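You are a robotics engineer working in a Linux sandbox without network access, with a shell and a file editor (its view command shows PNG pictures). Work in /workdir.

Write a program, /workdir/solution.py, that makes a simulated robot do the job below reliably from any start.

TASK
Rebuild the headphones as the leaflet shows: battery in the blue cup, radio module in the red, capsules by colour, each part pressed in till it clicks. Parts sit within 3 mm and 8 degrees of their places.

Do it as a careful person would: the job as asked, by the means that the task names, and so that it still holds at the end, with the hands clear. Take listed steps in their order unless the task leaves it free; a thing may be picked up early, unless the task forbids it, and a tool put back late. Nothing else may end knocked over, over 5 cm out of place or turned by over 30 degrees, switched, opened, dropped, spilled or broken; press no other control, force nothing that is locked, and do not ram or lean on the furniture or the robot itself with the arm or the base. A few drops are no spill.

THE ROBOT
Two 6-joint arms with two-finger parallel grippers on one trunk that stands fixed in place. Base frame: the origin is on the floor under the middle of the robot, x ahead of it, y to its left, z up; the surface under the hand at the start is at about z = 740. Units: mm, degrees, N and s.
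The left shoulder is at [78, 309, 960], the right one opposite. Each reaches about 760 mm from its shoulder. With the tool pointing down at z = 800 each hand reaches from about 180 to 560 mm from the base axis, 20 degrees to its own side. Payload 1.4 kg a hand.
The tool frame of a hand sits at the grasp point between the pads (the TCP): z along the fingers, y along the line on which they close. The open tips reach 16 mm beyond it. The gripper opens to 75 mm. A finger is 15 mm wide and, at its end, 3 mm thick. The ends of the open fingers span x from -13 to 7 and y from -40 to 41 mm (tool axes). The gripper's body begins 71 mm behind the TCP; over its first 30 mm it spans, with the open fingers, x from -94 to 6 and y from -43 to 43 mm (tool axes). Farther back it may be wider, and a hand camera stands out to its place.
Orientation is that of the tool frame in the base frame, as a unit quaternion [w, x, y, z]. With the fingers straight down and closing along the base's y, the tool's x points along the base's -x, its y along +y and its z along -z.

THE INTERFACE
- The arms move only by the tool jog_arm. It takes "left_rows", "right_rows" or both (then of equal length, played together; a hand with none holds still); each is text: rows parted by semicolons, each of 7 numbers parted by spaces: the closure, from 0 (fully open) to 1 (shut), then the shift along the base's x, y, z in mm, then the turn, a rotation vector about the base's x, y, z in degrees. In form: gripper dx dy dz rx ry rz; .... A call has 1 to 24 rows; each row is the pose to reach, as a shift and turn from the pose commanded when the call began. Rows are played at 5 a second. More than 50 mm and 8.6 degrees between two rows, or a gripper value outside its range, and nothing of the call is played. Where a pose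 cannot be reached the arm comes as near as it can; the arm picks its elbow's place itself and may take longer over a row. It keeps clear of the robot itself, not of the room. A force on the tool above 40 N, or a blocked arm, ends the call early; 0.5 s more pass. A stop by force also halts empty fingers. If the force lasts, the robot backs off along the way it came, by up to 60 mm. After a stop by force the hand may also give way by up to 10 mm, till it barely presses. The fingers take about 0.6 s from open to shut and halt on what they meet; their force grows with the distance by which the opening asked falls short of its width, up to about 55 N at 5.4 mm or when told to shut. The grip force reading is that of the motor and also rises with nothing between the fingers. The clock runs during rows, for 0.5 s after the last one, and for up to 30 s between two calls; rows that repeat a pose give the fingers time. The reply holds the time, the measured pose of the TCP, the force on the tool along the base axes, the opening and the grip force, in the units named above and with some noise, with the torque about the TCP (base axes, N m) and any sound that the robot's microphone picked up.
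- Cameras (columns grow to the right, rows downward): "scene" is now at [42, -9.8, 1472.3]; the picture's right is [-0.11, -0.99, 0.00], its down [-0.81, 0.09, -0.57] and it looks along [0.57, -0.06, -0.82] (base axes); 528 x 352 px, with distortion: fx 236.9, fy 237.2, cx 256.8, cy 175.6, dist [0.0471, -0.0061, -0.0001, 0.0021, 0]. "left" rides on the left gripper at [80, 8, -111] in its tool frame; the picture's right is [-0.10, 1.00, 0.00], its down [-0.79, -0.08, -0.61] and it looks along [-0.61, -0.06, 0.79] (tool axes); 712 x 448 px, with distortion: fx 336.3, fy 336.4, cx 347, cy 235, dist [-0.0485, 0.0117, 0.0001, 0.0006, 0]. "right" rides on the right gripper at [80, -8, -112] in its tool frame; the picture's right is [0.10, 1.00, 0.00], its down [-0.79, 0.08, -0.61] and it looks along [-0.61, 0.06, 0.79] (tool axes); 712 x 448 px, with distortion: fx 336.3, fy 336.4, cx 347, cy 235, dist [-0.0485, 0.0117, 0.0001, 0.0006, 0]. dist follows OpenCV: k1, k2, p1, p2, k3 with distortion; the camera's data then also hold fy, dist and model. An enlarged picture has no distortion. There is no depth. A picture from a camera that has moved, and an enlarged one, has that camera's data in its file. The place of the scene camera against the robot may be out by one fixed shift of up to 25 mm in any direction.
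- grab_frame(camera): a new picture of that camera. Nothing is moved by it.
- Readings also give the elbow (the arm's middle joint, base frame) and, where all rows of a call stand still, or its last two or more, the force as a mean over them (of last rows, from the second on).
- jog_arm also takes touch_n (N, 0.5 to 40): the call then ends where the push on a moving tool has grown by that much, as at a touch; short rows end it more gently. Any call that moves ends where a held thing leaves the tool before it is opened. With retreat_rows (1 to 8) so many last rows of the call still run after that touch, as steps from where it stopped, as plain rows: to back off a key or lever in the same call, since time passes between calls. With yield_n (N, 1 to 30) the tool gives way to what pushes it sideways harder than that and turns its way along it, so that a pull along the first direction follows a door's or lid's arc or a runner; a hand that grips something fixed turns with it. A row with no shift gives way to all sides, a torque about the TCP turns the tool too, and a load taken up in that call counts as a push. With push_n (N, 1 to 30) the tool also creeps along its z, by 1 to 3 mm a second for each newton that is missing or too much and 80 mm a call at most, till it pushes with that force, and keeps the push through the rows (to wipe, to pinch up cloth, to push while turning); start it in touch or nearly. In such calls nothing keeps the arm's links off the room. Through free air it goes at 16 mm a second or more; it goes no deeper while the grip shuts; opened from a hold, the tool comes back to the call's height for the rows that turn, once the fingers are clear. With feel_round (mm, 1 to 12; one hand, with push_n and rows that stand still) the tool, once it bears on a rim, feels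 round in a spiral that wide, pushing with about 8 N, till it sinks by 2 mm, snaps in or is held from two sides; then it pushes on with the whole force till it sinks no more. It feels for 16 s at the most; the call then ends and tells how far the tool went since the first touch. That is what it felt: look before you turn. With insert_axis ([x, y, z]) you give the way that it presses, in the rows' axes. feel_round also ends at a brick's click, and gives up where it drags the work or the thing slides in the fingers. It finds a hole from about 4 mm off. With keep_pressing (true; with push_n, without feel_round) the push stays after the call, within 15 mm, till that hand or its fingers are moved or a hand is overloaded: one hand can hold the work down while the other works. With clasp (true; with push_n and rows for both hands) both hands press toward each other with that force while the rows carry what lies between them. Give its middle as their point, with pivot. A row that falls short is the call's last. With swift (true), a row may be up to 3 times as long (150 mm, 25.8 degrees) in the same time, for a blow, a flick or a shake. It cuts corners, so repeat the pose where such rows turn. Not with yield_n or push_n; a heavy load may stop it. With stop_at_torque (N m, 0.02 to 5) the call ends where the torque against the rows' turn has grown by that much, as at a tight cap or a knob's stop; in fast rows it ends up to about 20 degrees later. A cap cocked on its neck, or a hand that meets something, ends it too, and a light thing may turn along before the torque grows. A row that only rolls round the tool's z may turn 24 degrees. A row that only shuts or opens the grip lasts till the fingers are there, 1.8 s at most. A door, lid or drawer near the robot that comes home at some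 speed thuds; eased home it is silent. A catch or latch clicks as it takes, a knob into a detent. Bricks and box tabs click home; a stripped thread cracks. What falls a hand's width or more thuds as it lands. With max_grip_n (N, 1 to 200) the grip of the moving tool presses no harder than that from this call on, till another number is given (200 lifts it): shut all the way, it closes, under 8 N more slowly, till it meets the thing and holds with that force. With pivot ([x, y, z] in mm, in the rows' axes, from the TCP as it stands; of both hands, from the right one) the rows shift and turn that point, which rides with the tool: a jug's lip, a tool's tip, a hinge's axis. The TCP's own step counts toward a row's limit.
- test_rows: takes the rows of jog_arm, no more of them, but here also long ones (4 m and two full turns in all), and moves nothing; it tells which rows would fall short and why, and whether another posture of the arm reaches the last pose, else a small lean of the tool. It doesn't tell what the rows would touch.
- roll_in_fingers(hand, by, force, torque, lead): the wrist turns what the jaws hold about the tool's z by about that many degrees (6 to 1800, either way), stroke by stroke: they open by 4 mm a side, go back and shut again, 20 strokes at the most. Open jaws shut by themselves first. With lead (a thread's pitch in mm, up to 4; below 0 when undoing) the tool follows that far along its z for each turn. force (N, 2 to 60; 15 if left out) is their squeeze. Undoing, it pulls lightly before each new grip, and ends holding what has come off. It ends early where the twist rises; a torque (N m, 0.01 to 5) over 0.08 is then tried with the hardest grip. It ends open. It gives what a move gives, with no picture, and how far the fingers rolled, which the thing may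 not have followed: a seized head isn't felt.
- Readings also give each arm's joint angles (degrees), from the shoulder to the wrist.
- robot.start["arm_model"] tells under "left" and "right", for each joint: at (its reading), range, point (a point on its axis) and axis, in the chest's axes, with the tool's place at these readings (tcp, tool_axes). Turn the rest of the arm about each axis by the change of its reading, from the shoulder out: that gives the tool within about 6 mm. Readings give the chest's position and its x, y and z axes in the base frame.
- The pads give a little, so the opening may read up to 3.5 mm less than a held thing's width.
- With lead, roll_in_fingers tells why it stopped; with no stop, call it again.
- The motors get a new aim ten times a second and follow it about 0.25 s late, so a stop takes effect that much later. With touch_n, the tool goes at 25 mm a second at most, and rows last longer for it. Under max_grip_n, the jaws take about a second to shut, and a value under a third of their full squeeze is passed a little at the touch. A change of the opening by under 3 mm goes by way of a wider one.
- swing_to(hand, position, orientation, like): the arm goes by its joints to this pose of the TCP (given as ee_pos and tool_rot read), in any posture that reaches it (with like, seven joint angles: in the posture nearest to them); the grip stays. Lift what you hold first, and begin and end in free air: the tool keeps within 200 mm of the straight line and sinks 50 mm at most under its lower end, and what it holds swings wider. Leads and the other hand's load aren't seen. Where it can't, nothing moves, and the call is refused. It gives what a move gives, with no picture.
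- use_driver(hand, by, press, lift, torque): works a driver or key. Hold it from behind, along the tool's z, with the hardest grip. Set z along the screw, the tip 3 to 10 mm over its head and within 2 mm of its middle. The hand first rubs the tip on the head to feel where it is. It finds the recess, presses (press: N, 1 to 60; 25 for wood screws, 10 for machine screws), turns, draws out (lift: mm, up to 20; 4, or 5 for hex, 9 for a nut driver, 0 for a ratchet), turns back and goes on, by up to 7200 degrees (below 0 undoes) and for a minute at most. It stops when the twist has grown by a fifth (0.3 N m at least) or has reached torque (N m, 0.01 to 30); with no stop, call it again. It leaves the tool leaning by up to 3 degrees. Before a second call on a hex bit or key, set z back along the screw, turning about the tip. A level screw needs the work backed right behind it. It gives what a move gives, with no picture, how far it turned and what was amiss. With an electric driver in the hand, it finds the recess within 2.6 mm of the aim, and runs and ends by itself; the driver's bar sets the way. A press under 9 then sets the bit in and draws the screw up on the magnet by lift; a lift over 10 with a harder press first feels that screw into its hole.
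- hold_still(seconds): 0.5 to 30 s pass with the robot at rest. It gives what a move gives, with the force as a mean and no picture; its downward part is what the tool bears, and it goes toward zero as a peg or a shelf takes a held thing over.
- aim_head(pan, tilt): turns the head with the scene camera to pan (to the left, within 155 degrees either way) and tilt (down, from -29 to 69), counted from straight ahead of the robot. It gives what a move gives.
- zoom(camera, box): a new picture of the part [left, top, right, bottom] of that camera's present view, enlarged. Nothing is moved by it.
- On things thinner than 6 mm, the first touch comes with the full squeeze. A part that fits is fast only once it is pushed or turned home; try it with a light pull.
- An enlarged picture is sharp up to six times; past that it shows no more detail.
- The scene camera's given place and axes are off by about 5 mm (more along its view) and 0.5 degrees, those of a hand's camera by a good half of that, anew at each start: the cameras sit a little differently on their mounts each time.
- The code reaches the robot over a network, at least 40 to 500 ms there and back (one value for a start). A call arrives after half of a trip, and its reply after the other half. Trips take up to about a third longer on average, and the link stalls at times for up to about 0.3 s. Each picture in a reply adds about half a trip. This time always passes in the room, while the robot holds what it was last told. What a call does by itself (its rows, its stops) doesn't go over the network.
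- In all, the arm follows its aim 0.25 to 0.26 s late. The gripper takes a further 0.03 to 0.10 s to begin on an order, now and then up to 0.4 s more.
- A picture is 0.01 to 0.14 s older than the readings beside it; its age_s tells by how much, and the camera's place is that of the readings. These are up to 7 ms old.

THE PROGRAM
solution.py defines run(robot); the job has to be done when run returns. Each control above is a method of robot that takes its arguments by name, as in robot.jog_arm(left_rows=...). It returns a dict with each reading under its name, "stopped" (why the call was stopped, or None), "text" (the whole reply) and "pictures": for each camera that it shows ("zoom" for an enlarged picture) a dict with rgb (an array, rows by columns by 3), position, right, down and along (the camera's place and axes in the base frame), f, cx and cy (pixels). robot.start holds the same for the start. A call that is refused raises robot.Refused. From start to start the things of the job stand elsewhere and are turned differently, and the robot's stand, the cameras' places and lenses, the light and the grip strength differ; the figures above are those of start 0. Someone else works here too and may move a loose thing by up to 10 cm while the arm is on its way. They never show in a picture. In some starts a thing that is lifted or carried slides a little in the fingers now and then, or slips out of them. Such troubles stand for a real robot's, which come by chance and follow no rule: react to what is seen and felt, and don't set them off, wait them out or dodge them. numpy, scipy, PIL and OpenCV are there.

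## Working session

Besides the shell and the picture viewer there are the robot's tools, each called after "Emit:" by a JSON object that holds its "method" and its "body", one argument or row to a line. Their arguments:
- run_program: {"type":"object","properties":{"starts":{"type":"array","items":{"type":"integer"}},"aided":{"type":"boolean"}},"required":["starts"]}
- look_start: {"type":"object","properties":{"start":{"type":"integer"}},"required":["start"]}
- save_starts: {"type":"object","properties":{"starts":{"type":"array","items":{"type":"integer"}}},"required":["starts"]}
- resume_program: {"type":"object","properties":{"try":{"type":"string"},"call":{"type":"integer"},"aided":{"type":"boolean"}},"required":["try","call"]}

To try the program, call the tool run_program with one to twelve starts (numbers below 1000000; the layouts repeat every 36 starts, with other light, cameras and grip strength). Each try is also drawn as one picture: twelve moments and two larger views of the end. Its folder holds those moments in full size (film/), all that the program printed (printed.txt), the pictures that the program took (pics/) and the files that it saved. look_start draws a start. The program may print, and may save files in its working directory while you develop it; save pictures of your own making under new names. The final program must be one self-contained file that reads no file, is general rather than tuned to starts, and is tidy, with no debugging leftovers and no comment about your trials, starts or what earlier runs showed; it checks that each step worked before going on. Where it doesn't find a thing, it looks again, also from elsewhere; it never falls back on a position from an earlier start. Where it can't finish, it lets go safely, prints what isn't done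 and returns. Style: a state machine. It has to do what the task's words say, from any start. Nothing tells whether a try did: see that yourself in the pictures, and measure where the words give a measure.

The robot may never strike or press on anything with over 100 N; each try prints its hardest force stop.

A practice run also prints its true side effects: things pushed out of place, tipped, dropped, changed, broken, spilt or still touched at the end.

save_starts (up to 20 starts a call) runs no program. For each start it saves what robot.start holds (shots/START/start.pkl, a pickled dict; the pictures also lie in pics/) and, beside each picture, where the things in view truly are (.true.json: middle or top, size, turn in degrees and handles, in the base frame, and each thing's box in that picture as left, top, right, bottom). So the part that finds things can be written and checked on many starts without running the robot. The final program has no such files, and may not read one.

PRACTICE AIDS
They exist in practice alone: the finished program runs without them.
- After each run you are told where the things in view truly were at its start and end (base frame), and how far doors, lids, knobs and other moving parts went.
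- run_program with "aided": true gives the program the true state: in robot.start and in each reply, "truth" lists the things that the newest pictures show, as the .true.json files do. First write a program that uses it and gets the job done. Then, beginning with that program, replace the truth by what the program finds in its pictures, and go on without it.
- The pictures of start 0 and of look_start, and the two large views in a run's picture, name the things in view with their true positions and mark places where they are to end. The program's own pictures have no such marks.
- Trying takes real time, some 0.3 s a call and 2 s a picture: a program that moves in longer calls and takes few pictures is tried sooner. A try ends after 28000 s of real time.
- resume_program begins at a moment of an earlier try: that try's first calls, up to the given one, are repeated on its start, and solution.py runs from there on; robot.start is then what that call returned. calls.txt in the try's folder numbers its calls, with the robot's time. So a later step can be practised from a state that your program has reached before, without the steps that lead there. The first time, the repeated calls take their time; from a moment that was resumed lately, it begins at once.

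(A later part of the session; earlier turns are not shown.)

Emit:
{"method": "run_program", "body": {
  "starts": [39,41,46,47,50,51,52,53,54,56,57,59],
  "aided": true
}}

```text
start 39: the program ran to its end; ended at 421 s after 251 calls; force stops 0; side effects: none; picture: runs/030_start39/film.png
truly, at the start (base frame, mm): bare headphone frame middle [575.0, 10.0, 753.0], turned 6.0 degrees; headphone battery middle [405.0, 51.0, 746.0], turned -127.0 degrees; radio module middle [522.0, -154.0, 746.0], turned 162.0 degrees; baffle ring middle [533.0, 185.0, 748.0], turned -93.0 degrees; blue speaker capsule middle [497.0, 313.0, 748.0], turned -140.0 degrees; ear pad middle [679.0, 260.0, 753.0], turned 60.0 degrees; baffle ring middle [487.0, -246.0, 748.0], turned 27.0 degrees; red speaker capsule middle [379.0, -224.0, 748.0], turned 13.0 degrees; ear pad middle [701.0, -177.0, 753.0], turned 85.0 degrees; headband cushion middle [402.0, -111.0, 753.0], turned 47.0 degrees; wheelhouse roof middle [545.0, -372.0, 751.0], turned -70.0 degrees; wheelhouse middle [530.0, -445.0, 755.0], turned -105.0 degrees; deckhouse middle [675.0, -415.0, 755.0], turned -28.0 degrees
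truly, at the end (base frame, mm): bare headphone frame middle [511.0, 6.0, 753.0], turned -57.0 degrees; headphone battery middle [429.0, 29.0, 751.0], turned 122.0 degrees; radio module middle [520.0, -156.0, 746.0], turned 163.0 degrees; baffle ring middle [533.0, 185.0, 748.0], turned -93.0 degrees; blue speaker capsule middle [497.0, 313.0, 748.0], turned -140.0 degrees; ear pad middle [679.0, 260.0, 753.0], turned 60.0 degrees; baffle ring middle [487.0, -246.0, 748.0], turned 27.0 degrees; red speaker capsule middle [379.0, -224.0, 748.0], turned 13.0 degrees; ear pad middle [701.0, -177.0, 753.0], turned 85.0 degrees; headband cushion middle [402.0, -111.0, 753.0], turned 47.0 degrees; brown carton back bottom flap middle [456.0, 690.0, 751.0], turned to 0.0 degrees (shut 90.0, open 0.0); wheelhouse middle [530.0, -445.0, 755.0], turned -105.0 degrees; wheelhouse roof middle [545.0, -372.0, 751.0], turned -70.0 degrees; blue tape gun middle [564.0, 449.0, 769.0], turned 10.0 degrees; brown carton back wall middle [540.0, 690.0, 751.0], turned to 178.0 degrees (shut 90.0, open 0.0); model sea base middle [572.0, -670.0, 756.0], turned -90.0 degrees
truly, parts that move: brown carton front bottom flap turns from 90 (shut) to 0 (open) degrees: 0 at the start, 0 to 0 on the way, 0 at the end; brown carton left bottom flap turns from 90 (shut) to 0 (open) degrees: 0 at the start, 0 to 0 on the way, 0 at the end; brown carton back bottom flap turns from 90 (shut) to 0 (open) degrees: 0 at the start, 0 to 0 on the way, 0 at the end; brown carton back wall turns from 90 (shut) to 0 (open) degrees: 178 at the start, 178 to 178 on the way, 178 at the end; brown carton right wall turns from 90 (shut) to 0 (open) degrees: 2 at the start, 2 to 2 on the way, 2 at the end; brown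 carton back top flap turns from 90 (shut) to 0 (open) degrees: 0 at the start, 0 to 0 on the way, 0 at the end; brown carton right bottom flap turns from 90 (shut) to 0 (open) degrees: -0 at the start, -0 to -0 on the way, -0 at the end
Not done: radio module (red), baffle ring (blue), baffle ring (red), blue capsule (blue), red capsule (red), ear pad (blue), ear pad (red), cushion (band)

start 41: the program ran to its end; ended at 815 s after 488 calls; force stops 2, the hardest at 40 N; side effects: none; picture: runs/030_start41/film.png
truly, at the start (base frame, mm): bare headphone frame middle [478.0, 28.0, 753.0], turned -83.0 degrees; headphone battery middle [234.0, 188.0, 746.0], turned -86.0 degrees; radio module middle [285.0, -23.0, 746.0], turned 115.0 degrees; baffle ring middle [403.0, 270.0, 748.0], turned -106.0 degrees; blue speaker capsule middle [293.0, 266.0, 748.0], turned 142.0 degrees; ear pad middle [534.0, 272.0, 753.0], turned -93.0 degrees; baffle ring middle [358.0, -190.0, 748.0], turned 118.0 degrees; red speaker capsule middle [251.0, -189.0, 748.0], turned 78.0 degrees; ear pad middle [482.0, -187.0, 753.0], turned -5.0 degrees; headband cushion middle [274.0, 61.0, 753.0], turned 178.0 degrees; wheelhouse roof middle [395.0, -322.0, 751.0], turned -70.0 degrees; blue tape gun middle [414.0, 499.0, 769.0], turned 10.0 degrees; wheelhouse middle [380.0, -395.0, 755.0], turned -105.0 degrees; deckhouse middle [525.0, -365.0, 755.0], turned -28.0 degrees; brown carton right bottom flap middle [310.0, 710.0, 744.0], turned to -0.0 degrees (shut 90.0, open 0.0); brown carton back bottom flap middle [306.0, 740.0, 751.0], turned to 0.0 degrees (shut 90.0, open 0.0)
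truly, at the end (base frame, mm): bare headphone frame middle [389.0, 0.0, 753.0], turned -162.0 degrees; baffle ring middle [432.0, 73.0, 769.0], turned 90.0 degrees; blue speaker capsule middle [432.0, 73.0, 778.0], turned -15.0 degrees; ear pad middle [432.0, 73.0, 788.0], turned 165.0 degrees; baffle ring middle [312.0, 34.0, 769.0], turned 14.0 degrees; red speaker capsule middle [312.0, 34.0, 778.0], turned -90.0 degrees; ear pad middle [312.0, 34.0, 788.0], turned -112.0 degrees; headband cushion middle [417.0, -84.0, 756.0], turned -162.0 degrees; blue tape gun middle [414.0, 499.0, 769.0], turned 10.0 degrees; wheelhouse middle [380.0, -395.0, 755.0], turned -105.0 degrees; model sea base middle [422.0, -620.0, 756.0], turned -90.0 degrees; brown carton right bottom flap middle [310.0, 710.0, 744.0], turned to -0.0 degrees (shut 90.0, open 0.0); brown carton back bottom flap middle [306.0, 740.0, 751.0], turned to 0.0 degrees (shut 90.0, open 0.0); brown carton right wall middle [390.0, 710.0, 744.0], turned to 2.0 degrees (shut 90.0, open 0.0); wheelhouse roof middle [395.0, -322.0, 751.0], turned -70.0 degrees; brown carton back wall middle [390.0, 740.0, 751.0], turned to 178.0 degrees (shut 90.0, open 0.0)
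truly, parts that move: brown carton right bottom flap turns from 90 (shut) to 0 (open) degrees: -0 at the start, -0 to -0 on the way, -0 at the end; brown carton back bottom flap turns from 90 (shut) to 0 (open) degrees: 0 at the start, 0 to 0 on the way, 0 at the end; brown carton right wall turns from 90 (shut) to 0 (open) degrees: 2 at the start, 2 to 2 on the way, 2 at the end; brown carton back wall turns from 90 (shut) to 0 (open) degrees: 178 at the start, 178 to 178 on the way, 178 at the end; brown carton back top flap turns from 90 (shut) to 0 (open) degrees: 0 at the start, 0 to 0 on the way, 0 at the end
The headphones are rebuilt.

start 46: the program ran to its end; ended at 709 s after 386 calls; force stops 0; side effects: none; picture: runs/030_start46/film.png
truly, at the start (base frame, mm): bare headphone frame middle [556.0, -98.0, 753.0], turned -88.0 degrees; headphone battery middle [387.0, 43.0, 746.0], turned -165.0 degrees; radio module middle [397.0, -275.0, 746.0], turned 31.0 degrees; baffle ring middle [508.0, 103.0, 748.0], turned -88.0 degrees; blue speaker capsule middle [401.0, 104.0, 748.0], turned 76.0 degrees; ear pad middle [617.0, 92.0, 753.0], turned -92.0 degrees; baffle ring middle [393.0, -126.0, 748.0], turned 95.0 degrees; red speaker capsule middle [502.0, -338.0, 748.0], turned 87.0 degrees; ear pad middle [598.0, -285.0, 753.0], turned -176.0 degrees; headband cushion middle [355.0, -18.0, 753.0], turned -176.0 degrees; brown carton right bottom flap middle [410.0, 560.0, 744.0], turned to -0.0 degrees (shut 90.0, open 0.0); brown carton back bottom flap middle [406.0, 590.0, 751.0], turned to 0.0 degrees (shut 90.0, open 0.0); blue tape gun middle [514.0, 349.0, 769.0], turned 10.0 degrees; brown carton right wall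 middle [490.0, 560.0, 744.0], turned to 2.0 degrees (shut 90.0, open 0.0); brown carton back wall middle [490.0, 590.0, 751.0], turned to 178.0 degrees (shut 90.0, open 0.0); brown carton right top flap middle [570.0, 560.0, 744.0], turned to -0.0 degrees (shut 90.0, open 0.0)
truly, at the end (base frame, mm): bare headphone frame middle [475.0, -184.0, 753.0], turned 163.0 degrees; baffle ring middle [552.0, -149.0, 769.0], turned 114.0 degrees; blue speaker capsule middle [552.0, -149.0, 778.0], turned -60.0 degrees; ear pad middle [552.0, -149.0, 788.0], turned 112.0 degrees; red speaker capsule middle [431.0, -112.0, 778.0], turned 13.0 degrees; ear pad middle [431.0, -112.0, 788.0], turned 72.0 degrees; headband cushion middle [450.0, -269.0, 756.0], turned 163.0 degrees; brown carton back bottom flap middle [406.0, 590.0, 751.0], turned to 0.0 degrees (shut 90.0, open 0.0); wheelhouse middle [480.0, -545.0, 755.0], turned -105.0 degrees; brown carton back wall middle [490.0, 590.0, 751.0], turned to 178.0 degrees (shut 90.0, open 0.0); wheelhouse roof middle [495.0, -472.0, 751.0], turned -70.0 degrees; brown carton front bottom flap middle [406.0, 730.0, 742.0], turned to 0.0 degrees (shut 90.0, open 0.0); brown carton left bottom flap middle [410.0, 760.0, 748.0], turned to 0.0 degrees (shut 90.0, open 0.0); blue tape gun middle [514.0, 349.0, 769.0], turned 10.0 degrees; brown carton back top flap middle [574.0, 590.0, 751.0], turned to 0.0 degrees (shut 90.0, open 0.0); brown carton left wall middle [490.0, 760.0, 748.0], turned to 2.0 degrees (shut 90.0, open 0.0)
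truly, parts that move: brown carton right bottom flap turns from 90 (shut) to 0 (open) degrees: -0 at the start, -0 to -0 on the way, -0 at the end; brown carton back bottom flap turns from 90 (shut) to 0 (open) degrees: 0 at the start, 0 to 0 on the way, 0 at the end; brown carton right wall turns from 90 (shut) to 0 (open) degrees: 2 at the start, 2 to 2 on the way, 2 at the end; brown carton back wall turns from 90 (shut) to 0 (open) degrees: 178 at the start, 178 to 178 on the way, 178 at the end; brown carton right top flap turns from 90 (shut) to 0 (open) degrees: -0 at the start, -0 to -0 on the way, -0 at the end; brown carton front bottom flap turns from 90 (shut) to 0 (open) degrees: 0 at the start, 0 to 0 on the way, 0 at the end; brown carton left bottom flap turns from 90 (shut) to 0 (open) degrees: 0 at the start, 0 to 0 on the way, 0 at the end; brown carton back top flap turns from 90 (shut) to 0 (open) degrees: 0 at the start, 0 to 0 on the way, 0 at the end
The headphones are rebuilt.

start 47: the program ran to its end; ended at 667 s after 459 calls; force stops 0; side effects: none; picture: runs/030_start47/film.png
truly, at the start (base frame, mm): bare headphone frame middle [564.0, -96.0, 753.0], turned -92.0 degrees; headphone battery middle [363.0, 34.0, 746.0], turned -9.0 degrees; radio module middle [356.0, -221.0, 746.0], turned -160.0 degrees; baffle ring middle [480.0, 169.0, 748.0], turned -76.0 degrees; blue speaker capsule middle [359.0, 176.0, 748.0], turned 0.0 degrees; ear pad middle [620.0, 115.0, 753.0], turned -94.0 degrees; baffle ring middle [510.0, -279.0, 748.0], turned -96.0 degrees; red speaker capsule middle [365.0, -310.0, 748.0], turned -168.0 degrees; ear pad middle [638.0, -291.0, 753.0], turned -8.0 degrees; headband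 cushion middle [398.0, -72.0, 753.0], turned 4.0 degrees; wheelhouse roof middle [495.0, -472.0, 751.0], turned -70.0 degrees; wheelhouse middle [480.0, -545.0, 755.0], turned -105.0 degrees; deckhouse middle [625.0, -515.0, 755.0], turned -28.0 degrees
truly, at the end (base frame, mm): bare headphone frame middle [532.0, -208.0, 753.0], turned 46.0 degrees; baffle ring middle [529.0, -292.0, 769.0], turned 52.0 degrees; blue speaker capsule middle [529.0, -292.0, 778.0], turned 66.0 degrees; ear pad middle [529.0, -292.0, 788.0], turned 33.0 degrees; baffle ring middle [616.0, -201.0, 769.0], turned 71.0 degrees; red speaker capsule middle [616.0, -201.0, 778.0], turned -84.0 degrees; ear pad middle [616.0, -201.0, 788.0], turned 120.0 degrees; headband cushion middle [468.0, -147.0, 756.0], turned 46.0 degrees; brown carton back bottom flap middle [406.0, 590.0, 751.0], turned to 0.0 degrees (shut 90.0, open 0.0); wheelhouse middle [480.0, -545.0, 755.0], turned -105.0 degrees; wheelhouse roof middle [495.0, -472.0, 751.0], turned -70.0 degrees; brown carton back wall middle [490.0, 590.0, 751.0], turned to 178.0 degrees (shut 90.0, open 0.0); brown carton front bottom flap middle [406.0, 730.0, 742.0], turned to 0.0 degrees (shut 90.0, open 0.0); brown carton left bottom flap middle [410.0, 760.0, 748.0], turned to 0.0 degrees (shut 90.0, open 0.0); blue tape gun middle [514.0, 349.0, 769.0], turned 10.0 degrees; brown carton back top flap middle [574.0, 590.0, 751.0], turned to 0.0 degrees (shut 90.0, open 0.0)
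truly, parts that move: brown carton back bottom flap turns from 90 (shut) to 0 (open) degrees: 0 at the start, 0 to 0 on the way, 0 at the end; brown carton right wall turns from 90 (shut) to 0 (open) degrees: 2 at the start, 2 to 2 on the way, 2 at the end; brown carton back wall turns from 90 (shut) to 0 (open) degrees: 178 at the start, 178 to 178 on the way, 178 at the end; brown carton front bottom flap turns from 90 (shut) to 0 (open) degrees: 0 at the start, 0 to 0 on the way, 0 at the end; brown carton left bottom flap turns from 90 (shut) to 0 (open) degrees: 0 at the start, 0 to 0 on the way, 0 at the end; brown carton back top flap turns from 90 (shut) to 0 (open) degrees: 0 at the start, 0 to 0 on the way, 0 at the end; brown carton right bottom flap turns from 90 (shut) to 0 (open) degrees: -0 at the start, -0 to -0 on the way, -0 at the end; brown carton left wall turns from 90 (shut) to 0 (open) degrees: 2 at the start, 2 to 2 on the way, 2 at the end
The headphones are rebuilt.

start 50: the program ran to its end; ended at 570 s after 365 calls; force stops 0; side effects: none; picture: runs/030_start50/film.png
truly, at the start (base frame, mm): bare headphone frame middle [472.0, -97.0, 753.0], turned -81.0 degrees; headphone battery middle [273.0, 86.0, 746.0], turned -132.0 degrees; radio module middle [247.0, -100.0, 746.0], turned 46.0 degrees; baffle ring middle [399.0, 102.0, 748.0], turned 81.0 degrees; blue speaker capsule middle [303.0, 187.0, 748.0], turned -115.0 degrees; ear pad middle [530.0, 115.0, 753.0], turned -86.0 degrees; baffle ring middle [357.0, -363.0, 748.0], turned -96.0 degrees; red speaker capsule middle [306.0, -262.0, 748.0], turned -86.0 degrees; ear pad middle [494.0, -328.0, 753.0], turned -79.0 degrees; headband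 cushion middle [311.0, -118.0, 753.0], turned -101.0 degrees; wheelhouse roof middle [395.0, -472.0, 751.0], turned -70.0 degrees; wheelhouse middle [380.0, -545.0, 755.0], turned -105.0 degrees; blue tape gun middle [414.0, 349.0, 769.0], turned 10.0 degrees; deckhouse middle [525.0, -515.0, 755.0], turned -28.0 degrees
truly, at the end (base frame, mm): bare headphone frame middle [477.0, -179.0, 753.0], turned -159.0 degrees; baffle ring middle [516.0, -105.0, 769.0], turned -119.0 degrees; blue speaker capsule middle [516.0, -105.0, 778.0], turned 2.0 degrees; ear pad middle [516.0, -105.0, 788.0], turned 174.0 degrees; baffle ring middle [398.0, -150.0, 769.0], turned 143.0 degrees; red speaker capsule middle [398.0, -150.0, 778.0], turned 151.0 degrees; ear pad middle [398.0, -150.0, 788.0], turned -146.0 degrees; headband cushion middle [509.0, -262.0, 756.0], turned -159.0 degrees; brown carton right bottom flap middle [310.0, 560.0, 744.0], turned to -0.0 degrees (shut 90.0, open 0.0); brown carton back bottom flap middle [306.0, 590.0, 751.0], turned to 0.0 degrees (shut 90.0, open 0.0); wheelhouse middle [380.0, -545.0, 755.0], turned -105.0 degrees; brown carton right wall middle [390.0, 560.0, 744.0], turned to 2.0 degrees (shut 90.0, open 0.0); brown carton back wall middle [390.0, 590.0, 751.0], turned to 178.0 degrees (shut 90.0, open 0.0); wheelhouse roof middle [395.0, -472.0, 751.0], turned -70.0 degrees; brown carton front bottom flap middle [306.0, 730.0, 742.0], turned to 0.0 degrees (shut 90.0, open 0.0); brown carton back top flap middle [474.0, 590.0, 751.0], turned to 0.0 degrees (shut 90.0, open 0.0)
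truly, parts that move: brown carton right wall turns from 90 (shut) to 0 (open) degrees: 2 at the start, 2 to 2 on the way, 2 at the end; brown carton back wall turns from 90 (shut) to 0 (open) degrees: 178 at the start, 178 to 178 on the way, 178 at the end; brown carton right top flap turns from 90 (shut) to 0 (open) degrees: -0 at the start, -0 to -0 on the way, -0 at the end; brown carton back top flap turns from 90 (shut) to 0 (open) degrees: 0 at the start, 0 to 0 on the way, 0 at the end; brown carton right bottom flap turns from 90 (shut) to 0 (open) degrees: -0 at the start, -0 to -0 on the way, -0 at the end; brown carton back bottom flap turns from 90 (shut) to 0 (open) degrees: 0 at the start, 0 to 0 on the way, 0 at the end; brown carton front bottom flap turns from 90 (shut) to 0 (open) degrees: 0 at the start, 0 to 0 on the way, 0 at the end
The headphones are rebuilt.

start 51: the program ran to its end; ended at 609 s after 439 calls; force stops 0; side effects: none; picture: runs/030_start51/film.png
truly, at the start (base frame, mm): bare headphone frame middle [503.0, -70.0, 753.0], turned -87.0 degrees; headphone battery middle [339.0, 40.0, 746.0], turned -14.0 degrees; radio module middle [486.0, -231.0, 746.0], turned -13.0 degrees; baffle ring middle [402.0, 226.0, 748.0], turned -92.0 degrees; blue speaker capsule middle [379.0, 110.0, 748.0], turned -54.0 degrees; ear pad middle [539.0, 169.0, 753.0], turned 145.0 degrees; baffle ring middle [394.0, -249.0, 748.0], turned -107.0 degrees; red speaker capsule middle [281.0, -227.0, 748.0], turned 167.0 degrees; ear pad middle [596.0, -306.0, 753.0], turned -27.0 degrees; headband cushion middle [339.0, -24.0, 753.0], turned 10.0 degrees; wheelhouse roof middle [445.0, -422.0, 751.0], turned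 -70.0 degrees; wheelhouse middle [430.0, -495.0, 755.0], turned -105.0 degrees; deckhouse middle [575.0, -465.0, 755.0], turned -28.0 degrees
truly, at the end (base frame, mm): bare headphone frame middle [462.0, -189.0, 753.0], turned -32.0 degrees; baffle ring middle [379.0, -203.0, 769.0], turned -2.0 degrees; blue speaker capsule middle [379.0, -203.0, 778.0], turned 63.0 degrees; ear pad middle [379.0, -203.0, 788.0], turned 174.0 degrees; baffle ring middle [485.0, -270.0, 769.0], turned -79.0 degrees; red speaker capsule middle [485.0, -270.0, 778.0], turned -168.0 degrees; ear pad middle [485.0, -270.0, 788.0], turned -27.0 degrees; headband cushion middle [509.0, -114.0, 756.0], turned -33.0 degrees; brown carton back bottom flap middle [356.0, 640.0, 751.0], turned to 0.0 degrees (shut 90.0, open 0.0); wheelhouse middle [430.0, -495.0, 755.0], turned -105.0 degrees; brown carton back wall middle [440.0, 640.0, 751.0], turned to 178.0 degrees (shut 90.0, open 0.0); wheelhouse roof middle [445.0, -422.0, 751.0], turned -70.0 degrees; blue tape gun middle [464.0, 399.0, 769.0], turned 10.0 degrees; brown carton front bottom flap middle [356.0, 780.0, 742.0], turned to 0.0 degrees (shut 90.0, open 0.0); brown carton back top flap middle [524.0, 640.0, 751.0], turned to 0.0 degrees (shut 90.0, open 0.0); model sea base middle [472.0, -720.0, 756.0], turned -90.0 degrees
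truly, parts that move: brown carton front bottom flap turns from 90 (shut) to 0 (open) degrees: 0 at the start, 0 to 0 on the way, 0 at the end; brown carton left bottom flap turns from 90 (shut) to 0 (open) degrees: 0 at the start, 0 to 0 on the way, 0 at the end; brown carton left wall turns from 90 (shut) to 0 (open) degrees: 2 at the start, 2 to 2 on the way, 2 at the end; brown carton back bottom flap turns from 90 (shut) to 0 (open) degrees: 0 at the start, 0 to 0 on the way, 0 at the end; brown carton back wall turns from 90 (shut) to 0 (open) degrees: 178 at the start, 178 to 178 on the way, 178 at the end; brown carton right wall turns from 90 (shut) to 0 (open) degrees: 2 at the start, 2 to 2 on the way, 2 at the end; brown carton back top flap turns from 90 (shut) to 0 (open) degrees: 0 at the start, 0 to 0 on the way, 0 at the end; brown carton right top flap turns from 90 (shut) to 0 (open) degrees: -0 at the start, -0 to -0 on the way, -0 at the end
The headphones are rebuilt.

start 52: the program ran to its end; ended at 642 s after 413 calls; force stops 0; side effects: none; picture: runs/030_start52/film.png
truly, at the start (base frame, mm): bare headphone frame middle [560.0, 85.0, 753.0], turned 164.0 degrees; headphone battery middle [354.0, 130.0, 746.0], turned 15.0 degrees; radio module middle [379.0, -34.0, 746.0], turned 28.0 degrees; baffle ring middle [494.0, 293.0, 748.0], turned 70.0 degrees; blue speaker capsule middle [361.0, 289.0, 748.0], turned 39.0 degrees; ear pad middle [625.0, 316.0, 753.0], turned -2.0 degrees; baffle ring middle [481.0, -126.0, 748.0], turned -36.0 degrees; red speaker capsule middle [312.0, -88.0, 748.0], turned 30.0 degrees; ear pad middle [620.0, -127.0, 753.0], turned -57.0 degrees; headband cushion middle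 [349.0, 69.0, 753.0], turned 173.0 degrees; wheelhouse roof middle [495.0, -322.0, 751.0], turned -70.0 degrees; wheelhouse middle [480.0, -395.0, 755.0], turned -105.0 degrees; deckhouse middle [625.0, -365.0, 755.0], turned -28.0 degrees
truly, at the end (base frame, mm): bare headphone frame middle [565.0, 84.0, 753.0], turned 164.0 degrees; baffle ring middle [520.0, 155.0, 769.0], turned 113.0 degrees; blue speaker capsule middle [641.0, 120.0, 778.0], turned -36.0 degrees; ear pad middle [641.0, 120.0, 788.0], turned 5.0 degrees; baffle ring middle [641.0, 120.0, 769.0], turned -14.0 degrees; red speaker capsule middle [520.0, 155.0, 778.0], turned -144.0 degrees; ear pad middle [520.0, 155.0, 788.0], turned -127.0 degrees; headband cushion middle [540.0, -1.0, 756.0], turned 164.0 degrees; wheelhouse middle [480.0, -395.0, 755.0], turned -105.0 degrees; brown carton back bottom flap middle [406.0, 740.0, 751.0], turned to 0.0 degrees (shut 90.0, open 0.0); blue tape gun middle [514.0, 499.0, 769.0], turned 10.0 degrees; model sea base middle [522.0, -620.0, 756.0], turned -90.0 degrees; wheelhouse roof middle [495.0, -322.0, 751.0], turned -70.0 degrees; brown carton back wall middle [490.0, 740.0, 751.0], turned to 178.0 degrees (shut 90.0, open 0.0); brown carton back top flap middle [574.0, 740.0, 751.0], turned to 0.0 degrees (shut 90.0, open 0.0)
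truly, parts that move: brown carton back bottom flap turns from 90 (shut) to 0 (open) degrees: 0 at the start, 0 to 0 on the way, 0 at the end; brown carton back wall turns from 90 (shut) to 0 (open) degrees: 178 at the start, 178 to 178 on the way, 178 at the end; brown carton right top flap turns from 90 (shut) to 0 (open) degrees: -0 at the start, -0 to -0 on the way, -0 at the end; brown carton back top flap turns from 90 (shut) to 0 (open) degrees: 0 at the start, 0 to 0 on the way, 0 at the end; brown carton right bottom flap turns from 90 (shut) to 0 (open) degrees: -0 at the start, -0 to -0 on the way, -0 at the end; brown carton right wall turns from 90 (shut) to 0 (open) degrees: 2 at the start, 2 to 2 on the way, 2 at the end; brown carton front bottom flap turns from 90 (shut) to 0 (open) degrees: 0 at the start, 0 to 0 on the way, 0 at the end
The headphones are rebuilt.

start 53: the program ran to its end; ended at 1013 s after 791 calls; force stops 0; side effects: none; picture: runs/030_start53/film.png
truly, at the start (base frame, mm): bare headphone frame middle [482.0, 40.0, 753.0], turned 1.0 degrees; headphone battery middle [332.0, 208.0, 746.0], turned 167.0 degrees; radio module middle [270.0, -19.0, 746.0], turned 74.0 degrees; baffle ring middle [435.0, 280.0, 748.0], turned -11.0 degrees; blue speaker capsule middle [306.0, 276.0, 748.0], turned -146.0 degrees; ear pad middle [595.0, 246.0, 753.0], turned 127.0 degrees; baffle ring middle [407.0, -224.0, 748.0], turned -13.0 degrees; red speaker capsule middle [287.0, -215.0, 748.0], turned 121.0 degrees; ear pad middle [583.0, -205.0, 753.0], turned -95.0 degrees; headband cushion middle [339.0, 82.0, 753.0], turned -100.0 degrees; wheelhouse roof middle [445.0, -372.0, 751.0], turned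 -70.0 degrees; wheelhouse middle [430.0, -445.0, 755.0], turned -105.0 degrees; deckhouse middle [575.0, -415.0, 755.0], turned -28.0 degrees; blue tape gun middle [464.0, 449.0, 769.0], turned 10.0 degrees
truly, at the end (base frame, mm): bare headphone frame middle [490.0, 26.0, 753.0], turned -4.0 degrees; headphone battery middle [423.0, -25.0, 751.0], turned 176.0 degrees; radio module middle [548.0, -35.0, 751.0], turned -4.0 degrees; baffle ring middle [423.0, -25.0, 769.0], turned -115.0 degrees; blue speaker capsule middle [306.0, 276.0, 748.0], turned -146.0 degrees; ear pad middle [595.0, 246.0, 753.0], turned 127.0 degrees; baffle ring middle [408.0, -187.0, 748.0], turned -13.0 degrees; red speaker capsule middle [287.0, -215.0, 748.0], turned 121.0 degrees; ear pad middle [583.0, -205.0, 753.0], turned -95.0 degrees; headband cushion middle [339.0, 82.0, 753.0], turned -100.0 degrees; wheelhouse middle [430.0, -445.0, 755.0], turned -105.0 degrees; brown carton back bottom flap middle [356.0, 690.0, 751.0], turned to 0.0 degrees (shut 90.0, open 0.0); blue tape gun middle [464.0, 449.0, 769.0], turned 10.0 degrees; wheelhouse roof middle [445.0, -372.0, 751.0], turned -70.0 degrees; model sea base middle [472.0, -670.0, 756.0], turned -90.0 degrees; brown carton back wall middle [440.0, 690.0, 751.0], turned to 178.0 degrees (shut 90.0, open 0.0)
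truly, parts that move: brown carton back bottom flap turns from 90 (shut) to 0 (open) degrees: 0 at the start, 0 to 0 on the way, 0 at the end; brown carton right wall turns from 90 (shut) to 0 (open) degrees: 2 at the start, 2 to 2 on the way, 2 at the end; brown carton back wall turns from 90 (shut) to 0 (open) degrees: 178 at the start, 178 to 178 on the way, 178 at the end; brown carton back top flap turns from 90 (shut) to 0 (open) degrees: 0 at the start, 0 to 0 on the way, 0 at the end; brown carton right bottom flap turns from 90 (shut) to 0 (open) degrees: -0 at the start, -0 to -0 on the way, -0 at the end; brown carton front bottom flap turns from 90 (shut) to 0 (open) degrees: 0 at the start, 0 to 0 on the way, 0 at the end; brown carton left bottom flap turns from 90 (shut) to 0 (open) degrees: 0 at the start, 0 to 0 on the way, 0 at the end
Not done: baffle ring (blue), baffle ring (red), blue capsule (blue), red capsule (red), ear pad (blue), ear pad (red), cushion (band)

start 54: the program ran to its end; ended at 827 s after 481 calls; force stops 0; side effects: none; picture: runs/030_start54/film.png
truly, at the start (base frame, mm): bare headphone frame middle [649.0, -42.0, 753.0], turned -83.0 degrees; headphone battery middle [490.0, -162.0, 746.0], turned 97.0 degrees; radio module middle [414.0, -170.0, 746.0], turned 160.0 degrees; baffle ring middle [499.0, 221.0, 748.0], turned 61.0 degrees; blue speaker capsule middle [394.0, 43.0, 748.0], turned -142.0 degrees; ear pad middle [672.0, 153.0, 753.0], turned -1.0 degrees; baffle ring middle [542.0, -277.0, 748.0], turned -52.0 degrees; red speaker capsule middle [426.0, -243.0, 748.0], turned -167.0 degrees; ear pad middle [700.0, -264.0, 753.0], turned -96.0 degrees; headband cushion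 middle [460.0, -71.0, 753.0], turned 111.0 degrees; brown carton right bottom flap middle [460.0, 610.0, 744.0], turned to -0.0 degrees (shut 90.0, open 0.0); brown carton back bottom flap middle [456.0, 640.0, 751.0], turned to 0.0 degrees (shut 90.0, open 0.0); blue tape gun middle [564.0, 399.0, 769.0], turned 10.0 degrees; brown carton back wall middle [540.0, 640.0, 751.0], turned to 178.0 degrees (shut 90.0, open 0.0); wheelhouse middle [530.0, -495.0, 755.0], turned -105.0 degrees; brown carton right top flap middle [620.0, 610.0, 744.0], turned to -0.0 degrees (shut 90.0, open 0.0)
truly, at the end (base frame, mm): bare headphone frame middle [616.0, -38.0, 753.0], turned -60.0 degrees; headphone battery middle [536.0, -11.0, 751.0], turned 120.0 degrees; radio module middle [598.0, -121.0, 751.0], turned 119.0 degrees; baffle ring middle [499.0, 221.0, 748.0], turned 61.0 degrees; blue speaker capsule middle [394.0, 43.0, 748.0], turned -142.0 degrees; ear pad middle [672.0, 153.0, 753.0], turned -1.0 degrees; baffle ring middle [542.0, -277.0, 748.0], turned -52.0 degrees; red speaker capsule middle [426.0, -243.0, 748.0], turned -167.0 degrees; ear pad middle [700.0, -264.0, 753.0], turned -96.0 degrees; headband cushion middle [460.0, -71.0, 753.0], turned 111.0 degrees; brown carton back bottom flap middle [456.0, 640.0, 751.0], turned to 0.0 degrees (shut 90.0, open 0.0); wheelhouse middle [530.0, -495.0, 755.0], turned -105.0 degrees; brown carton back wall middle [540.0, 640.0, 751.0], turned to 178.0 degrees (shut 90.0, open 0.0); wheelhouse roof middle [545.0, -422.0, 751.0], turned -70.0 degrees; brown carton front bottom flap middle [456.0, 780.0, 742.0], turned to 0.0 degrees (shut 90.0, open 0.0); blue tape gun middle [564.0, 399.0, 769.0], turned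 10.0 degrees
truly, parts that move: brown carton right bottom flap turns from 90 (shut) to 0 (open) degrees: -0 at the start, -0 to -0 on the way, -0 at the end; brown carton back bottom flap turns from 90 (shut) to 0 (open) degrees: 0 at the start, 0 to 0 on the way, 0 at the end; brown carton back wall turns from 90 (shut) to 0 (open) degrees: 178 at the start, 178 to 178 on the way, 178 at the end; brown carton right top flap turns from 90 (shut) to 0 (open) degrees: -0 at the start, -0 to -0 on the way, -0 at the end; brown carton front bottom flap turns from 90 (shut) to 0 (open) degrees: 0 at the start, 0 to 0 on the way, 0 at the end; brown carton left bottom flap turns from 90 (shut) to 0 (open) degrees: 0 at the start, 0 to 0 on the way, 0 at the end; brown carton right wall turns from 90 (shut) to 0 (open) degrees: 2 at the start, 2 to 2 on the way, 2 at the end
Not done: radio module (red), baffle ring (blue), baffle ring (red), blue capsule (blue), red capsule (red), ear pad (blue), ear pad (red), cushion (band)

start 56: the program ran to its end; ended at 548 s after 380 calls; force stops 0; side effects: none; picture: runs/030_start56/film.png
truly, at the start (base frame, mm): bare headphone frame middle [562.0, -8.0, 753.0], turned -86.0 degrees; headphone battery middle [384.0, 59.0, 746.0], turned 116.0 degrees; radio module middle [378.0, -93.0, 746.0], turned -44.0 degrees; baffle ring middle [510.0, 184.0, 748.0], turned 78.0 degrees; blue speaker capsule middle [383.0, 275.0, 748.0], turned -163.0 degrees; ear pad middle [657.0, 187.0, 753.0], turned 0.0 degrees; baffle ring middle [453.0, -233.0, 748.0], turned -125.0 degrees; red speaker capsule middle [350.0, -271.0, 748.0], turned 10.0 degrees; ear pad middle [600.0, -214.0, 753.0], turned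 -3.0 degrees; headband cushion middle [394.0, 2.0, 753.0], turned 15.0 degrees; wheelhouse roof middle [495.0, -372.0, 751.0], turned -70.0 degrees; wheelhouse middle [480.0, -445.0, 755.0], turned -105.0 degrees; blue tape gun middle [514.0, 449.0, 769.0], turned 10.0 degrees
truly, at the end (base frame, mm): bare headphone frame middle [499.0, 139.0, 753.0], turned -5.0 degrees; baffle ring middle [431.0, 88.0, 769.0], turned 133.0 degrees; blue speaker capsule middle [431.0, 88.0, 778.0], turned 146.0 degrees; ear pad middle [431.0, 88.0, 788.0], turned -1.0 degrees; baffle ring middle [557.0, 78.0, 769.0], turned -92.0 degrees; red speaker capsule middle [557.0, 78.0, 778.0], turned 36.0 degrees; ear pad middle [557.0, 78.0, 788.0], turned 75.0 degrees; headband cushion middle [506.0, 227.0, 756.0], turned -5.0 degrees; brown carton right bottom flap middle [410.0, 660.0, 744.0], turned to -0.0 degrees (shut 90.0, open 0.0); brown carton back bottom flap middle [406.0, 690.0, 751.0], turned to 0.0 degrees (shut 90.0, open 0.0); wheelhouse middle [480.0, -445.0, 755.0], turned -105.0 degrees; brown carton right wall middle [490.0, 660.0, 744.0], turned to 2.0 degrees (shut 90.0, open 0.0); blue tape gun middle [514.0, 449.0, 769.0], turned 10.0 degrees; wheelhouse roof middle [495.0, -372.0, 751.0], turned -70.0 degrees; brown carton back wall middle [490.0, 690.0, 751.0], turned to 178.0 degrees (shut 90.0, open 0.0); model sea base middle [522.0, -670.0, 756.0], turned -90.0 degrees
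truly, parts that move: brown carton right top flap turns from 90 (shut) to 0 (open) degrees: -0 at the start, -0 to -0 on the way, -0 at the end; brown carton front bottom flap turns from 90 (shut) to 0 (open) degrees: 0 at the start, 0 to 0 on the way, 0 at the end; brown carton back top flap turns from 90 (shut) to 0 (open) degrees: 0 at the start, 0 to 0 on the way, 0 at the end; brown carton right bottom flap turns from 90 (shut) to 0 (open) degrees: -0 at the start, -0 to -0 on the way, -0 at the end; brown carton back bottom flap turns from 90 (shut) to 0 (open) degrees: 0 at the start, 0 to 0 on the way, 0 at the end; brown carton right wall turns from 90 (shut) to 0 (open) degrees: 2 at the start, 2 to 2 on the way, 2 at the end; brown carton back wall turns from 90 (shut) to 0 (open) degrees: 178 at the start, 178 to 178 on the way, 178 at the end
The headphones are rebuilt.

start 57: the program ran to its end; ended at 279 s after 160 calls; force stops 0; side effects: none; picture: runs/030_start57/film.png
truly, at the start (base frame, mm): bare headphone frame middle [577.0, -79.0, 753.0], turned -88.0 degrees; headphone battery middle [565.0, 64.0, 746.0], turned -151.0 degrees; radio module middle [456.0, -283.0, 746.0], turned -152.0 degrees; baffle ring middle [473.0, 104.0, 748.0], turned -9.0 degrees; blue speaker capsule middle [357.0, 79.0, 748.0], turned -121.0 degrees; ear pad middle [611.0, 161.0, 753.0], turned -33.0 degrees; baffle ring middle [359.0, -50.0, 748.0], turned 150.0 degrees; red speaker capsule middle [347.0, -265.0, 748.0], turned -45.0 degrees; ear pad middle [558.0, -265.0, 753.0], turned 175.0 degrees; headband cushion middle [335.0, -179.0, 753.0], turned -98.0 degrees; brown carton right bottom flap middle [410.0, 560.0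, 744.0], turned to -0.0 degrees (shut 90.0, open 0.0); brown carton back bottom flap middle [406.0, 590.0, 751.0], turned to 0.0 degrees (shut 90.0, open 0.0); blue tape gun middle [514.0, 349.0, 769.0], turned 10.0 degrees; brown carton right wall middle [490.0, 560.0, 744.0], turned to 2.0 degrees (shut 90.0, open 0.0); brown carton back wall middle [490.0, 590.0, 751.0], turned to 178.0 degrees (shut 90.0, open 0.0); wheelhouse roof middle [495.0, -472.0, 751.0], turned -70.0 degrees
truly, at the end (base frame, mm): bare headphone frame middle [577.0, -79.0, 753.0], turned -88.0 degrees; headphone battery middle [565.0, 64.0, 746.0], turned -151.0 degrees; radio module middle [456.0, -283.0, 746.0], turned -152.0 degrees; baffle ring middle [473.0, 104.0, 748.0], turned -9.0 degrees; blue speaker capsule middle [357.0, 79.0, 748.0], turned -121.0 degrees; ear pad middle [611.0, 161.0, 753.0], turned -33.0 degrees; baffle ring middle [359.0, -50.0, 748.0], turned 150.0 degrees; red speaker capsule middle [347.0, -265.0, 748.0], turned -45.0 degrees; ear pad middle [558.0, -265.0, 753.0], turned 175.0 degrees; headband cushion middle [335.0, -179.0, 753.0], turned -98.0 degrees; brown carton back bottom flap middle [406.0, 590.0, 751.0], turned to 0.0 degrees (shut 90.0, open 0.0); wheelhouse middle [480.0, -545.0, 755.0], turned -105.0 degrees; brown carton back wall middle [490.0, 590.0, 751.0], turned to 178.0 degrees (shut 90.0, open 0.0); wheelhouse roof middle [495.0, -472.0, 751.0], turned -70.0 degrees; brown carton front bottom flap middle [406.0, 730.0, 742.0], turned to 0.0 degrees (shut 90.0, open 0.0); brown carton left bottom flap middle [410.0, 760.0, 748.0], turned to 0.0 degrees (shut 90.0, open 0.0)
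truly, parts that move: brown carton right bottom flap turns from 90 (shut) to 0 (open) degrees: -0 at the start, -0 to -0 on the way, -0 at the end; brown carton back bottom flap turns from 90 (shut) to 0 (open) degrees: 0 at the start, 0 to 0 on the way, 0 at the end; brown carton right wall turns from 90 (shut) to 0 (open) degrees: 2 at the start, 2 to 2 on the way, 2 at the end; brown carton back wall turns from 90 (shut) to 0 (open) degrees: 178 at the start, 178 to 178 on the way, 178 at the end; brown carton front bottom flap turns from 90 (shut) to 0 (open) degrees: 0 at the start, 0 to 0 on the way, 0 at the end; brown carton left bottom flap turns from 90 (shut) to 0 (open) degrees: 0 at the start, 0 to 0 on the way, 0 at the end
Not done: battery (blue), radio module (red), baffle ring (blue), baffle ring (red), blue capsule (blue), red capsule (red), ear pad (blue), ear pad (red), cushion (band)

start 59: the program ran to its end; ended at 555 s after 381 calls; force stops 0; side effects: none; picture: runs/030_start59/film.png
truly, at the start (base frame, mm): bare headphone frame middle [451.0, 0.0, 753.0], turned -90.0 degrees; headphone battery middle [312.0, 152.0, 746.0], turned 168.0 degrees; radio module middle [320.0, -90.0, 746.0], turned -80.0 degrees; baffle ring middle [387.0, 284.0, 748.0], turned -42.0 degrees; blue speaker capsule middle [244.0, 320.0, 748.0], turned -99.0 degrees; ear pad middle [533.0, 198.0, 753.0], turned 7.0 degrees; baffle ring middle [334.0, -221.0, 748.0], turned 74.0 degrees; red speaker capsule middle [241.0, -230.0, 748.0], turned 68.0 degrees; ear pad middle [532.0, -177.0, 753.0], turned 168.0 degrees; headband cushion middle [266.0, -25.0, 753.0], turned 13.0 degrees; wheelhouse roof middle [395.0, -372.0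, 751.0], turned -70.0 degrees; wheelhouse middle [380.0, -445.0, 755.0], turned -105.0 degrees; deckhouse middle [525.0, -415.0, 755.0], turned -28.0 degrees; blue tape gun middle [414.0, 449.0, 769.0], turned 10.0 degrees; headphone leaflet middle [717.0, -5.0, 873.0], turned -87.0 degrees; model buoy middle [600.0, -490.0, 759.0], turned -90.0 degrees
truly, at the end (base frame, mm): bare headphone frame middle [454.0, -5.0, 753.0], turned -90.0 degrees; baffle ring middle [398.0, 58.0, 769.0], turned -136.0 degrees; blue speaker capsule middle [398.0, 58.0, 778.0], turned 114.0 degrees; ear pad middle [398.0, 58.0, 788.0], turned -5.0 degrees; baffle ring middle [397.0, -68.0, 769.0], turned 40.0 degrees; red speaker capsule middle [397.0, -68.0, 778.0], turned -22.0 degrees; ear pad middle [397.0, -68.0, 788.0], turned -174.0 degrees; headband cushion middle [542.0, -5.0, 756.0], turned -90.0 degrees; wheelhouse middle [380.0, -445.0, 755.0], turned -105.0 degrees; brown carton back bottom flap middle [306.0, 690.0, 751.0], turned to 0.0 degrees (shut 90.0, open 0.0); blue tape gun middle [414.0, 449.0, 769.0], turned 10.0 degrees; brown carton right wall middle [390.0, 660.0, 744.0], turned to 2.0 degrees (shut 90.0, open 0.0); wheelhouse roof middle [395.0, -372.0, 751.0], turned -70.0 degrees; brown carton back wall middle [390.0, 690.0, 751.0], turned to 178.0 degrees (shut 90.0, open 0.0); model sea base middle [422.0, -670.0, 756.0], turned -90.0 degrees; brown carton back top flap middle [474.0, 690.0, 751.0], turned to 0.0 degrees (shut 90.0, open 0.0)
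truly, parts that move: brown carton back top flap turns from 90 (shut) to 0 (open) degrees: 0 at the start, 0 to 0 on the way, 0 at the end; brown carton front bottom flap turns from 90 (shut) to 0 (open) degrees: 0 at the start, 0 to 0 on the way, 0 at the end; brown carton back bottom flap turns from 90 (shut) to 0 (open) degrees: 0 at the start, 0 to 0 on the way, 0 at the end; brown carton right wall turns from 90 (shut) to 0 (open) degrees: 2 at the start, 2 to 2 on the way, 2 at the end; brown carton back wall turns from 90 (shut) to 0 (open) degrees: 178 at the start, 178 to 178 on the way, 178 at the end; brown carton right bottom flap turns from 90 (shut) to 0 (open) degrees: -0 at the start, -0 to -0 on the way, -0 at the end
The headphones are rebuilt.
```

```bash
cd /workdir; python3 dev/brief.py 030 | cut -c1-600
```

```text
030_start39  [battery r19] 
 frame r10 [-119. 22. 0. -0. 0. -64.] DRAG 
 radio mod r10 NOTE neighbour moved 
 radio mod r10 insert: o o o o WITHDRAW insert: o o o o WITHDRAW PUT_BACK SET_DOWN 
 radio mod r10 NOTE neighbour moved 
 radio mod r10 NOTE neighbour moved 
 radio mod r10 NOTE neighbour moved 
 radio mod r10 NOTE neighbour moved 
 radio mod r10 NOTE neighbour moved 
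 radio mod r10 NOTE neighbour moved 
 radio mod r10 NOTE neighbour moved 
 radio mod r10 NOTE neighbour moved 
 radio mod r10 NOTE neighbour moved 
 radio mod r10 NOTE neighbour moved 
 radio mod r10 NOTE neighbour moved 
 radio mod r10 NOTE neighbour moved 
 radio mod r10 NOTE neighbour moved 
 radio mod r10 NOTE neighbour moved 
 radio mod r10 NOTE neighbour moved 
 radio mod r10 NOTE neighbour moved 
 radio mod r10 NOTE neighbour moved GIVE_UP END real 633 cpu 41
030_start41  [battery l0] [radio mod r10] [baffle ri l0] [baffle ri r0] [blue caps l0] [red capsu r0] [ear pad l0] [ear pad r0] FIND_SLOT 
 cushion r0 [ 54. -218. -0. -0. 0. 72.] SET_DOWN APPROACH #360 held(T 0.91 [0.8, -0.1, 1.4, 0.3, 0.1, 0.2]) NOTE slid [ 0.8 -0.1 1.4 0.3 0.1 0.2] #361 STOP(stopped in row 2 (left hand): the force on the too) #361SHORT PUT_BACK SET_DOWN 
 frame l19 [-68. 2. 0. 0. 0. -59.] APPROACH #406 STOP(stopped in row 2 (left hand): the force on the too) #406SHORT PUT_BACK SET_DOWN 
 frame l19 [-70. 39. 0. -0. -0. -84.] DRAG APPROACH insert: snap FINISH END real 1118 cpu 42
030_start46  [battery r19] [radio mod r0] [baffle ri l0] [baffle ri r0] 
 blue caps r19 insert: snap off[-0.3, -1.2, 2.1, -0.9, 0.1, 0.0] [red capsu r0] [ear pad l32] 
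 ear pad r0 #282 search(ear T) [ear pad r0] FIND_SLOT 
 frame r0 [ -11. -38. 0. -0. 0. -117.] DRAG APPROACH insert: snap FINISH END real 969 cpu 34
030_start47  [battery r19] [radio mod r0] 
 baffle ri l26 #124 held(T 0.62 [0.8, 0.2, -0.7, 0.9, -0.8, -0.7]) insert: snap [baffle ri r0] [blue caps r26] [red capsu r0] [ear pad l26] 
 ear pad r26 insert: o snap off[5.5, 4.6, 25.3, 0.7, -1.3, -0.9] FIND_SLOT 
 frame r10 [ 71. -171. 0. 0. 0. 118.] DRAG APPROACH #351 held(T 0.76 [1.6, -0.3, 5.3, 0.5, -1.5, -0.0]) NOTE slid [ 1.6 -0.3 5.3 0.5 -1.5 -0. ] PUT_BACK #353 STOP(stopped in row 12 (right hand): the arm was blocke) SET_DOWN APPROACH #380 search(frame F) PUT_BACK SET_DOWN HUNT 
 frame r0 [-8. 15. 0. -0. 0. 27.] DRAG APPROACH insert: o snap FINISH END real 1016 cpu 39
030_start50  [battery r0] [radio mod r0] [baffle ri l0] [baffle ri r0] [blue caps l0] [red capsu r0] [ear pad l0] [ear pad r0] FIND_SLOT 
 frame r10 [ 17. -22. 0. 0. -0. -71.] DRAG APPROACH insert: snap FINISH END real 860 cpu 26
030_start51  [battery r10] 
 radio mod r0 NOTE neighbour moved 
 radio mod r0 NOTE neighbour moved 
 radio mod r0 NOTE neighbour moved 
 radio mod r0 NOTE neighbour moved 
 radio mod r0 NOTE neighbour moved 
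 radio mod r0 NOTE neighbour moved 
 radio mod r0 NOTE neighbour moved 
 radio mod r0 NOTE neighbour moved 
 radio mod r0 NOTE neighbour moved 
 radio mod r0 NOTE neighbour moved 
 radio mod r0 NOTE neighbour moved 
 radio mod r0 NOTE neighbour moved 
 radio mod r0 #140 search(frame T) insert: snap [baffle ri l0] [baffle ri r0] [blue caps l0] [red capsu r0] [ear pad l0] [ear pad r0] FIND_SLOT 
 frame r19 [ -18. -180. 0. -0. 0. 58.] DRAG APPROACH insert: snap FINISH END real 926 cpu 41
030_start52 
 battery l32 insert: snap off[2.4, -0.2, -0.5, -0.2, 3.6, -0.9] 
 radio mod l10 insert: o o o o WITHDRAW insert: snap [baffle ri l32] 
 baffle ri l0 insert: o snap [blue caps l32] [red capsu l0] 
 ear pad r26 [-172. 17. -0. -0. -0. -64.] SET_DOWN [ear pad l32] [ear pad l0] FIND_SLOT APPROACH insert: snap FINISH END real 1004 cpu 32
030_start53  [battery l10] 
 radio mod r26 #71 search(radio F) HUNT #75 search(radio T) 
 radio mod r26 insert: snap off[0.9, 0.0, -0.1, -0.0, 3.2, 0.2] 
 baffle ri l0 insert: snap off[-6.8, -0.9, -1.0, 0.1, 0.2, -2.9] 
 baffle ri r0 #163 search(frame T) PUT_BACK SET_DOWN 
 frame r32 [-96. 40. 0. 0. -0. 94.] #183 search(frame T) 
 baffle ri r0 PUT_BACK SET_DOWN 
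 baffle ri r0 #230 search(frame F) PUT_BACK SET_DOWN HUNT #249 search(frame T) 
 baffle ri r0 #268 search(frame F) PUT_BACK SET_DOWN HUNT 
 baffle ri r0 WITHDRAW WITHDRAW PUT_BACK SET_DOWN 
 baffle ri r0 WITHDRAW WITHDRAW PUT_BACK SET_DOWN 
 baffle ri r0 WITHDRAW WITHDRAW PUT_BACK SET_DOWN 
 baffle ri r10 WITHDRAW WITHDRAW PUT_BACK SET_DOWN 
 baffle ri r10 WITHDRAW WITHDRAW PUT_BACK SET_DOWN 
 baffle ri r0 WITHDRAW WITHDRAW PUT_BACK SET_DOWN 
 baffle ri r0 WITHDRAW WITHDRAW PUT_BACK SET_DOWN 
 baffle ri r0 WITHDRAW WITHDRAW PUT_BACK SET_DOWN 
 baffle ri r19 #698 search(frame F) PUT_BACK SET_DOWN HUNT 
 baffle ri r19 #734 STOP(stopped in row 1 (right hand): the held thing left) NOTE travel failed [ -4. 132.6 6.1 1.4 -0.4 100.3] RECOVER 
 baffle ri l0 #775 search(frame F) PUT_BACK SET_DOWN GIVE_UP END real 1633 cpu 39
030_start54 
 frame r32 [-71. 43. 0. -0. 0. 43.] DRAG [battery r19] 
 radio mod r32 #86 held(T 0.61 [-0.3, 0.2, -0.0, 0.0, 0.1, -0.1]) insert: snap pop off[0.2, -0.1, 1.4, -1.5, 0.1, -0.5] NOCLICK 
 radio mod r32 snap #117 held(F 0.36 [0.0, 0.0, 0.0, 0.0, 0.0, 0.0]) #121 search(frame F) PUT_BACK SET_DOWN HUNT #138 search(frame T) #138 search(radio F) #138 search(radio F) SCAN #145 search(radio F) #148 search(radio F) #152 search(radio F) #155 search(radio F) #162 search(radio F) #165 search(radio F) #171 search(radio F) #174 search(radio F) #178 search(radio F) #183 search(radio F) #188 search(radio F) #193 search(radio F) #196 search(radio F) #200 search(radio F) #203 search(radio F) HUNT #206 search(radio F) #206 search(radio F) SCAN #214 search(radio F) #218 search(radio F) #222 searc
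030_start56  [battery l10] [radio mod r10] [baffle ri l0] [baffle ri r0] [blue caps l0] [red capsu r0] [ear pad l32] [ear pad r0] FIND_SLOT 
 frame l0 [-20. 98. 0. -0. -0. 83.] DRAG APPROACH insert: o o snap FINISH END real 851 cpu 29
030_start57 
 battery l32 NOTE neighbour moved 
 battery l32 NOTE neighbour moved 
 battery l26 NOTE neighbour moved 
 battery l32 NOTE neighbour moved 
 battery l26 NOTE neighbour moved 
 battery l32 NOTE neighbour moved 
 battery l26 NOTE neighbour moved 
 battery l32 NOTE neighbour moved 
 battery l26 NOTE neighbour moved 
 battery l32 NOTE neighbour moved 
 battery l26 NOTE neighbour moved 
 battery l32 NOTE neighbour moved 
 battery l26 NOTE neighbour moved 
 battery l32 NOTE neighbour moved 
 battery l26 NOTE neighbour moved 
 battery l32 NOTE neighbour moved 
 battery l32 NOTE neighbour moved 
 battery l26 NOTE neighbour moved 
 battery l32 NOTE neighbour moved 
 battery l32 NOTE neighbour moved GIVE_UP END real 417 cpu 29
030_start59  [battery l0] [radio mod r10] [baffle ri l0] [baffle ri r0] [blue caps l0] [red capsu r0] [ear pad l0] [ear pad r0] FIND_SLOT 
 cushion l0 [ 3. 157. -0. 0. 0. -115.] SET_DOWN APPROACH insert: snap FINISH END real 879 cpu 26
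```

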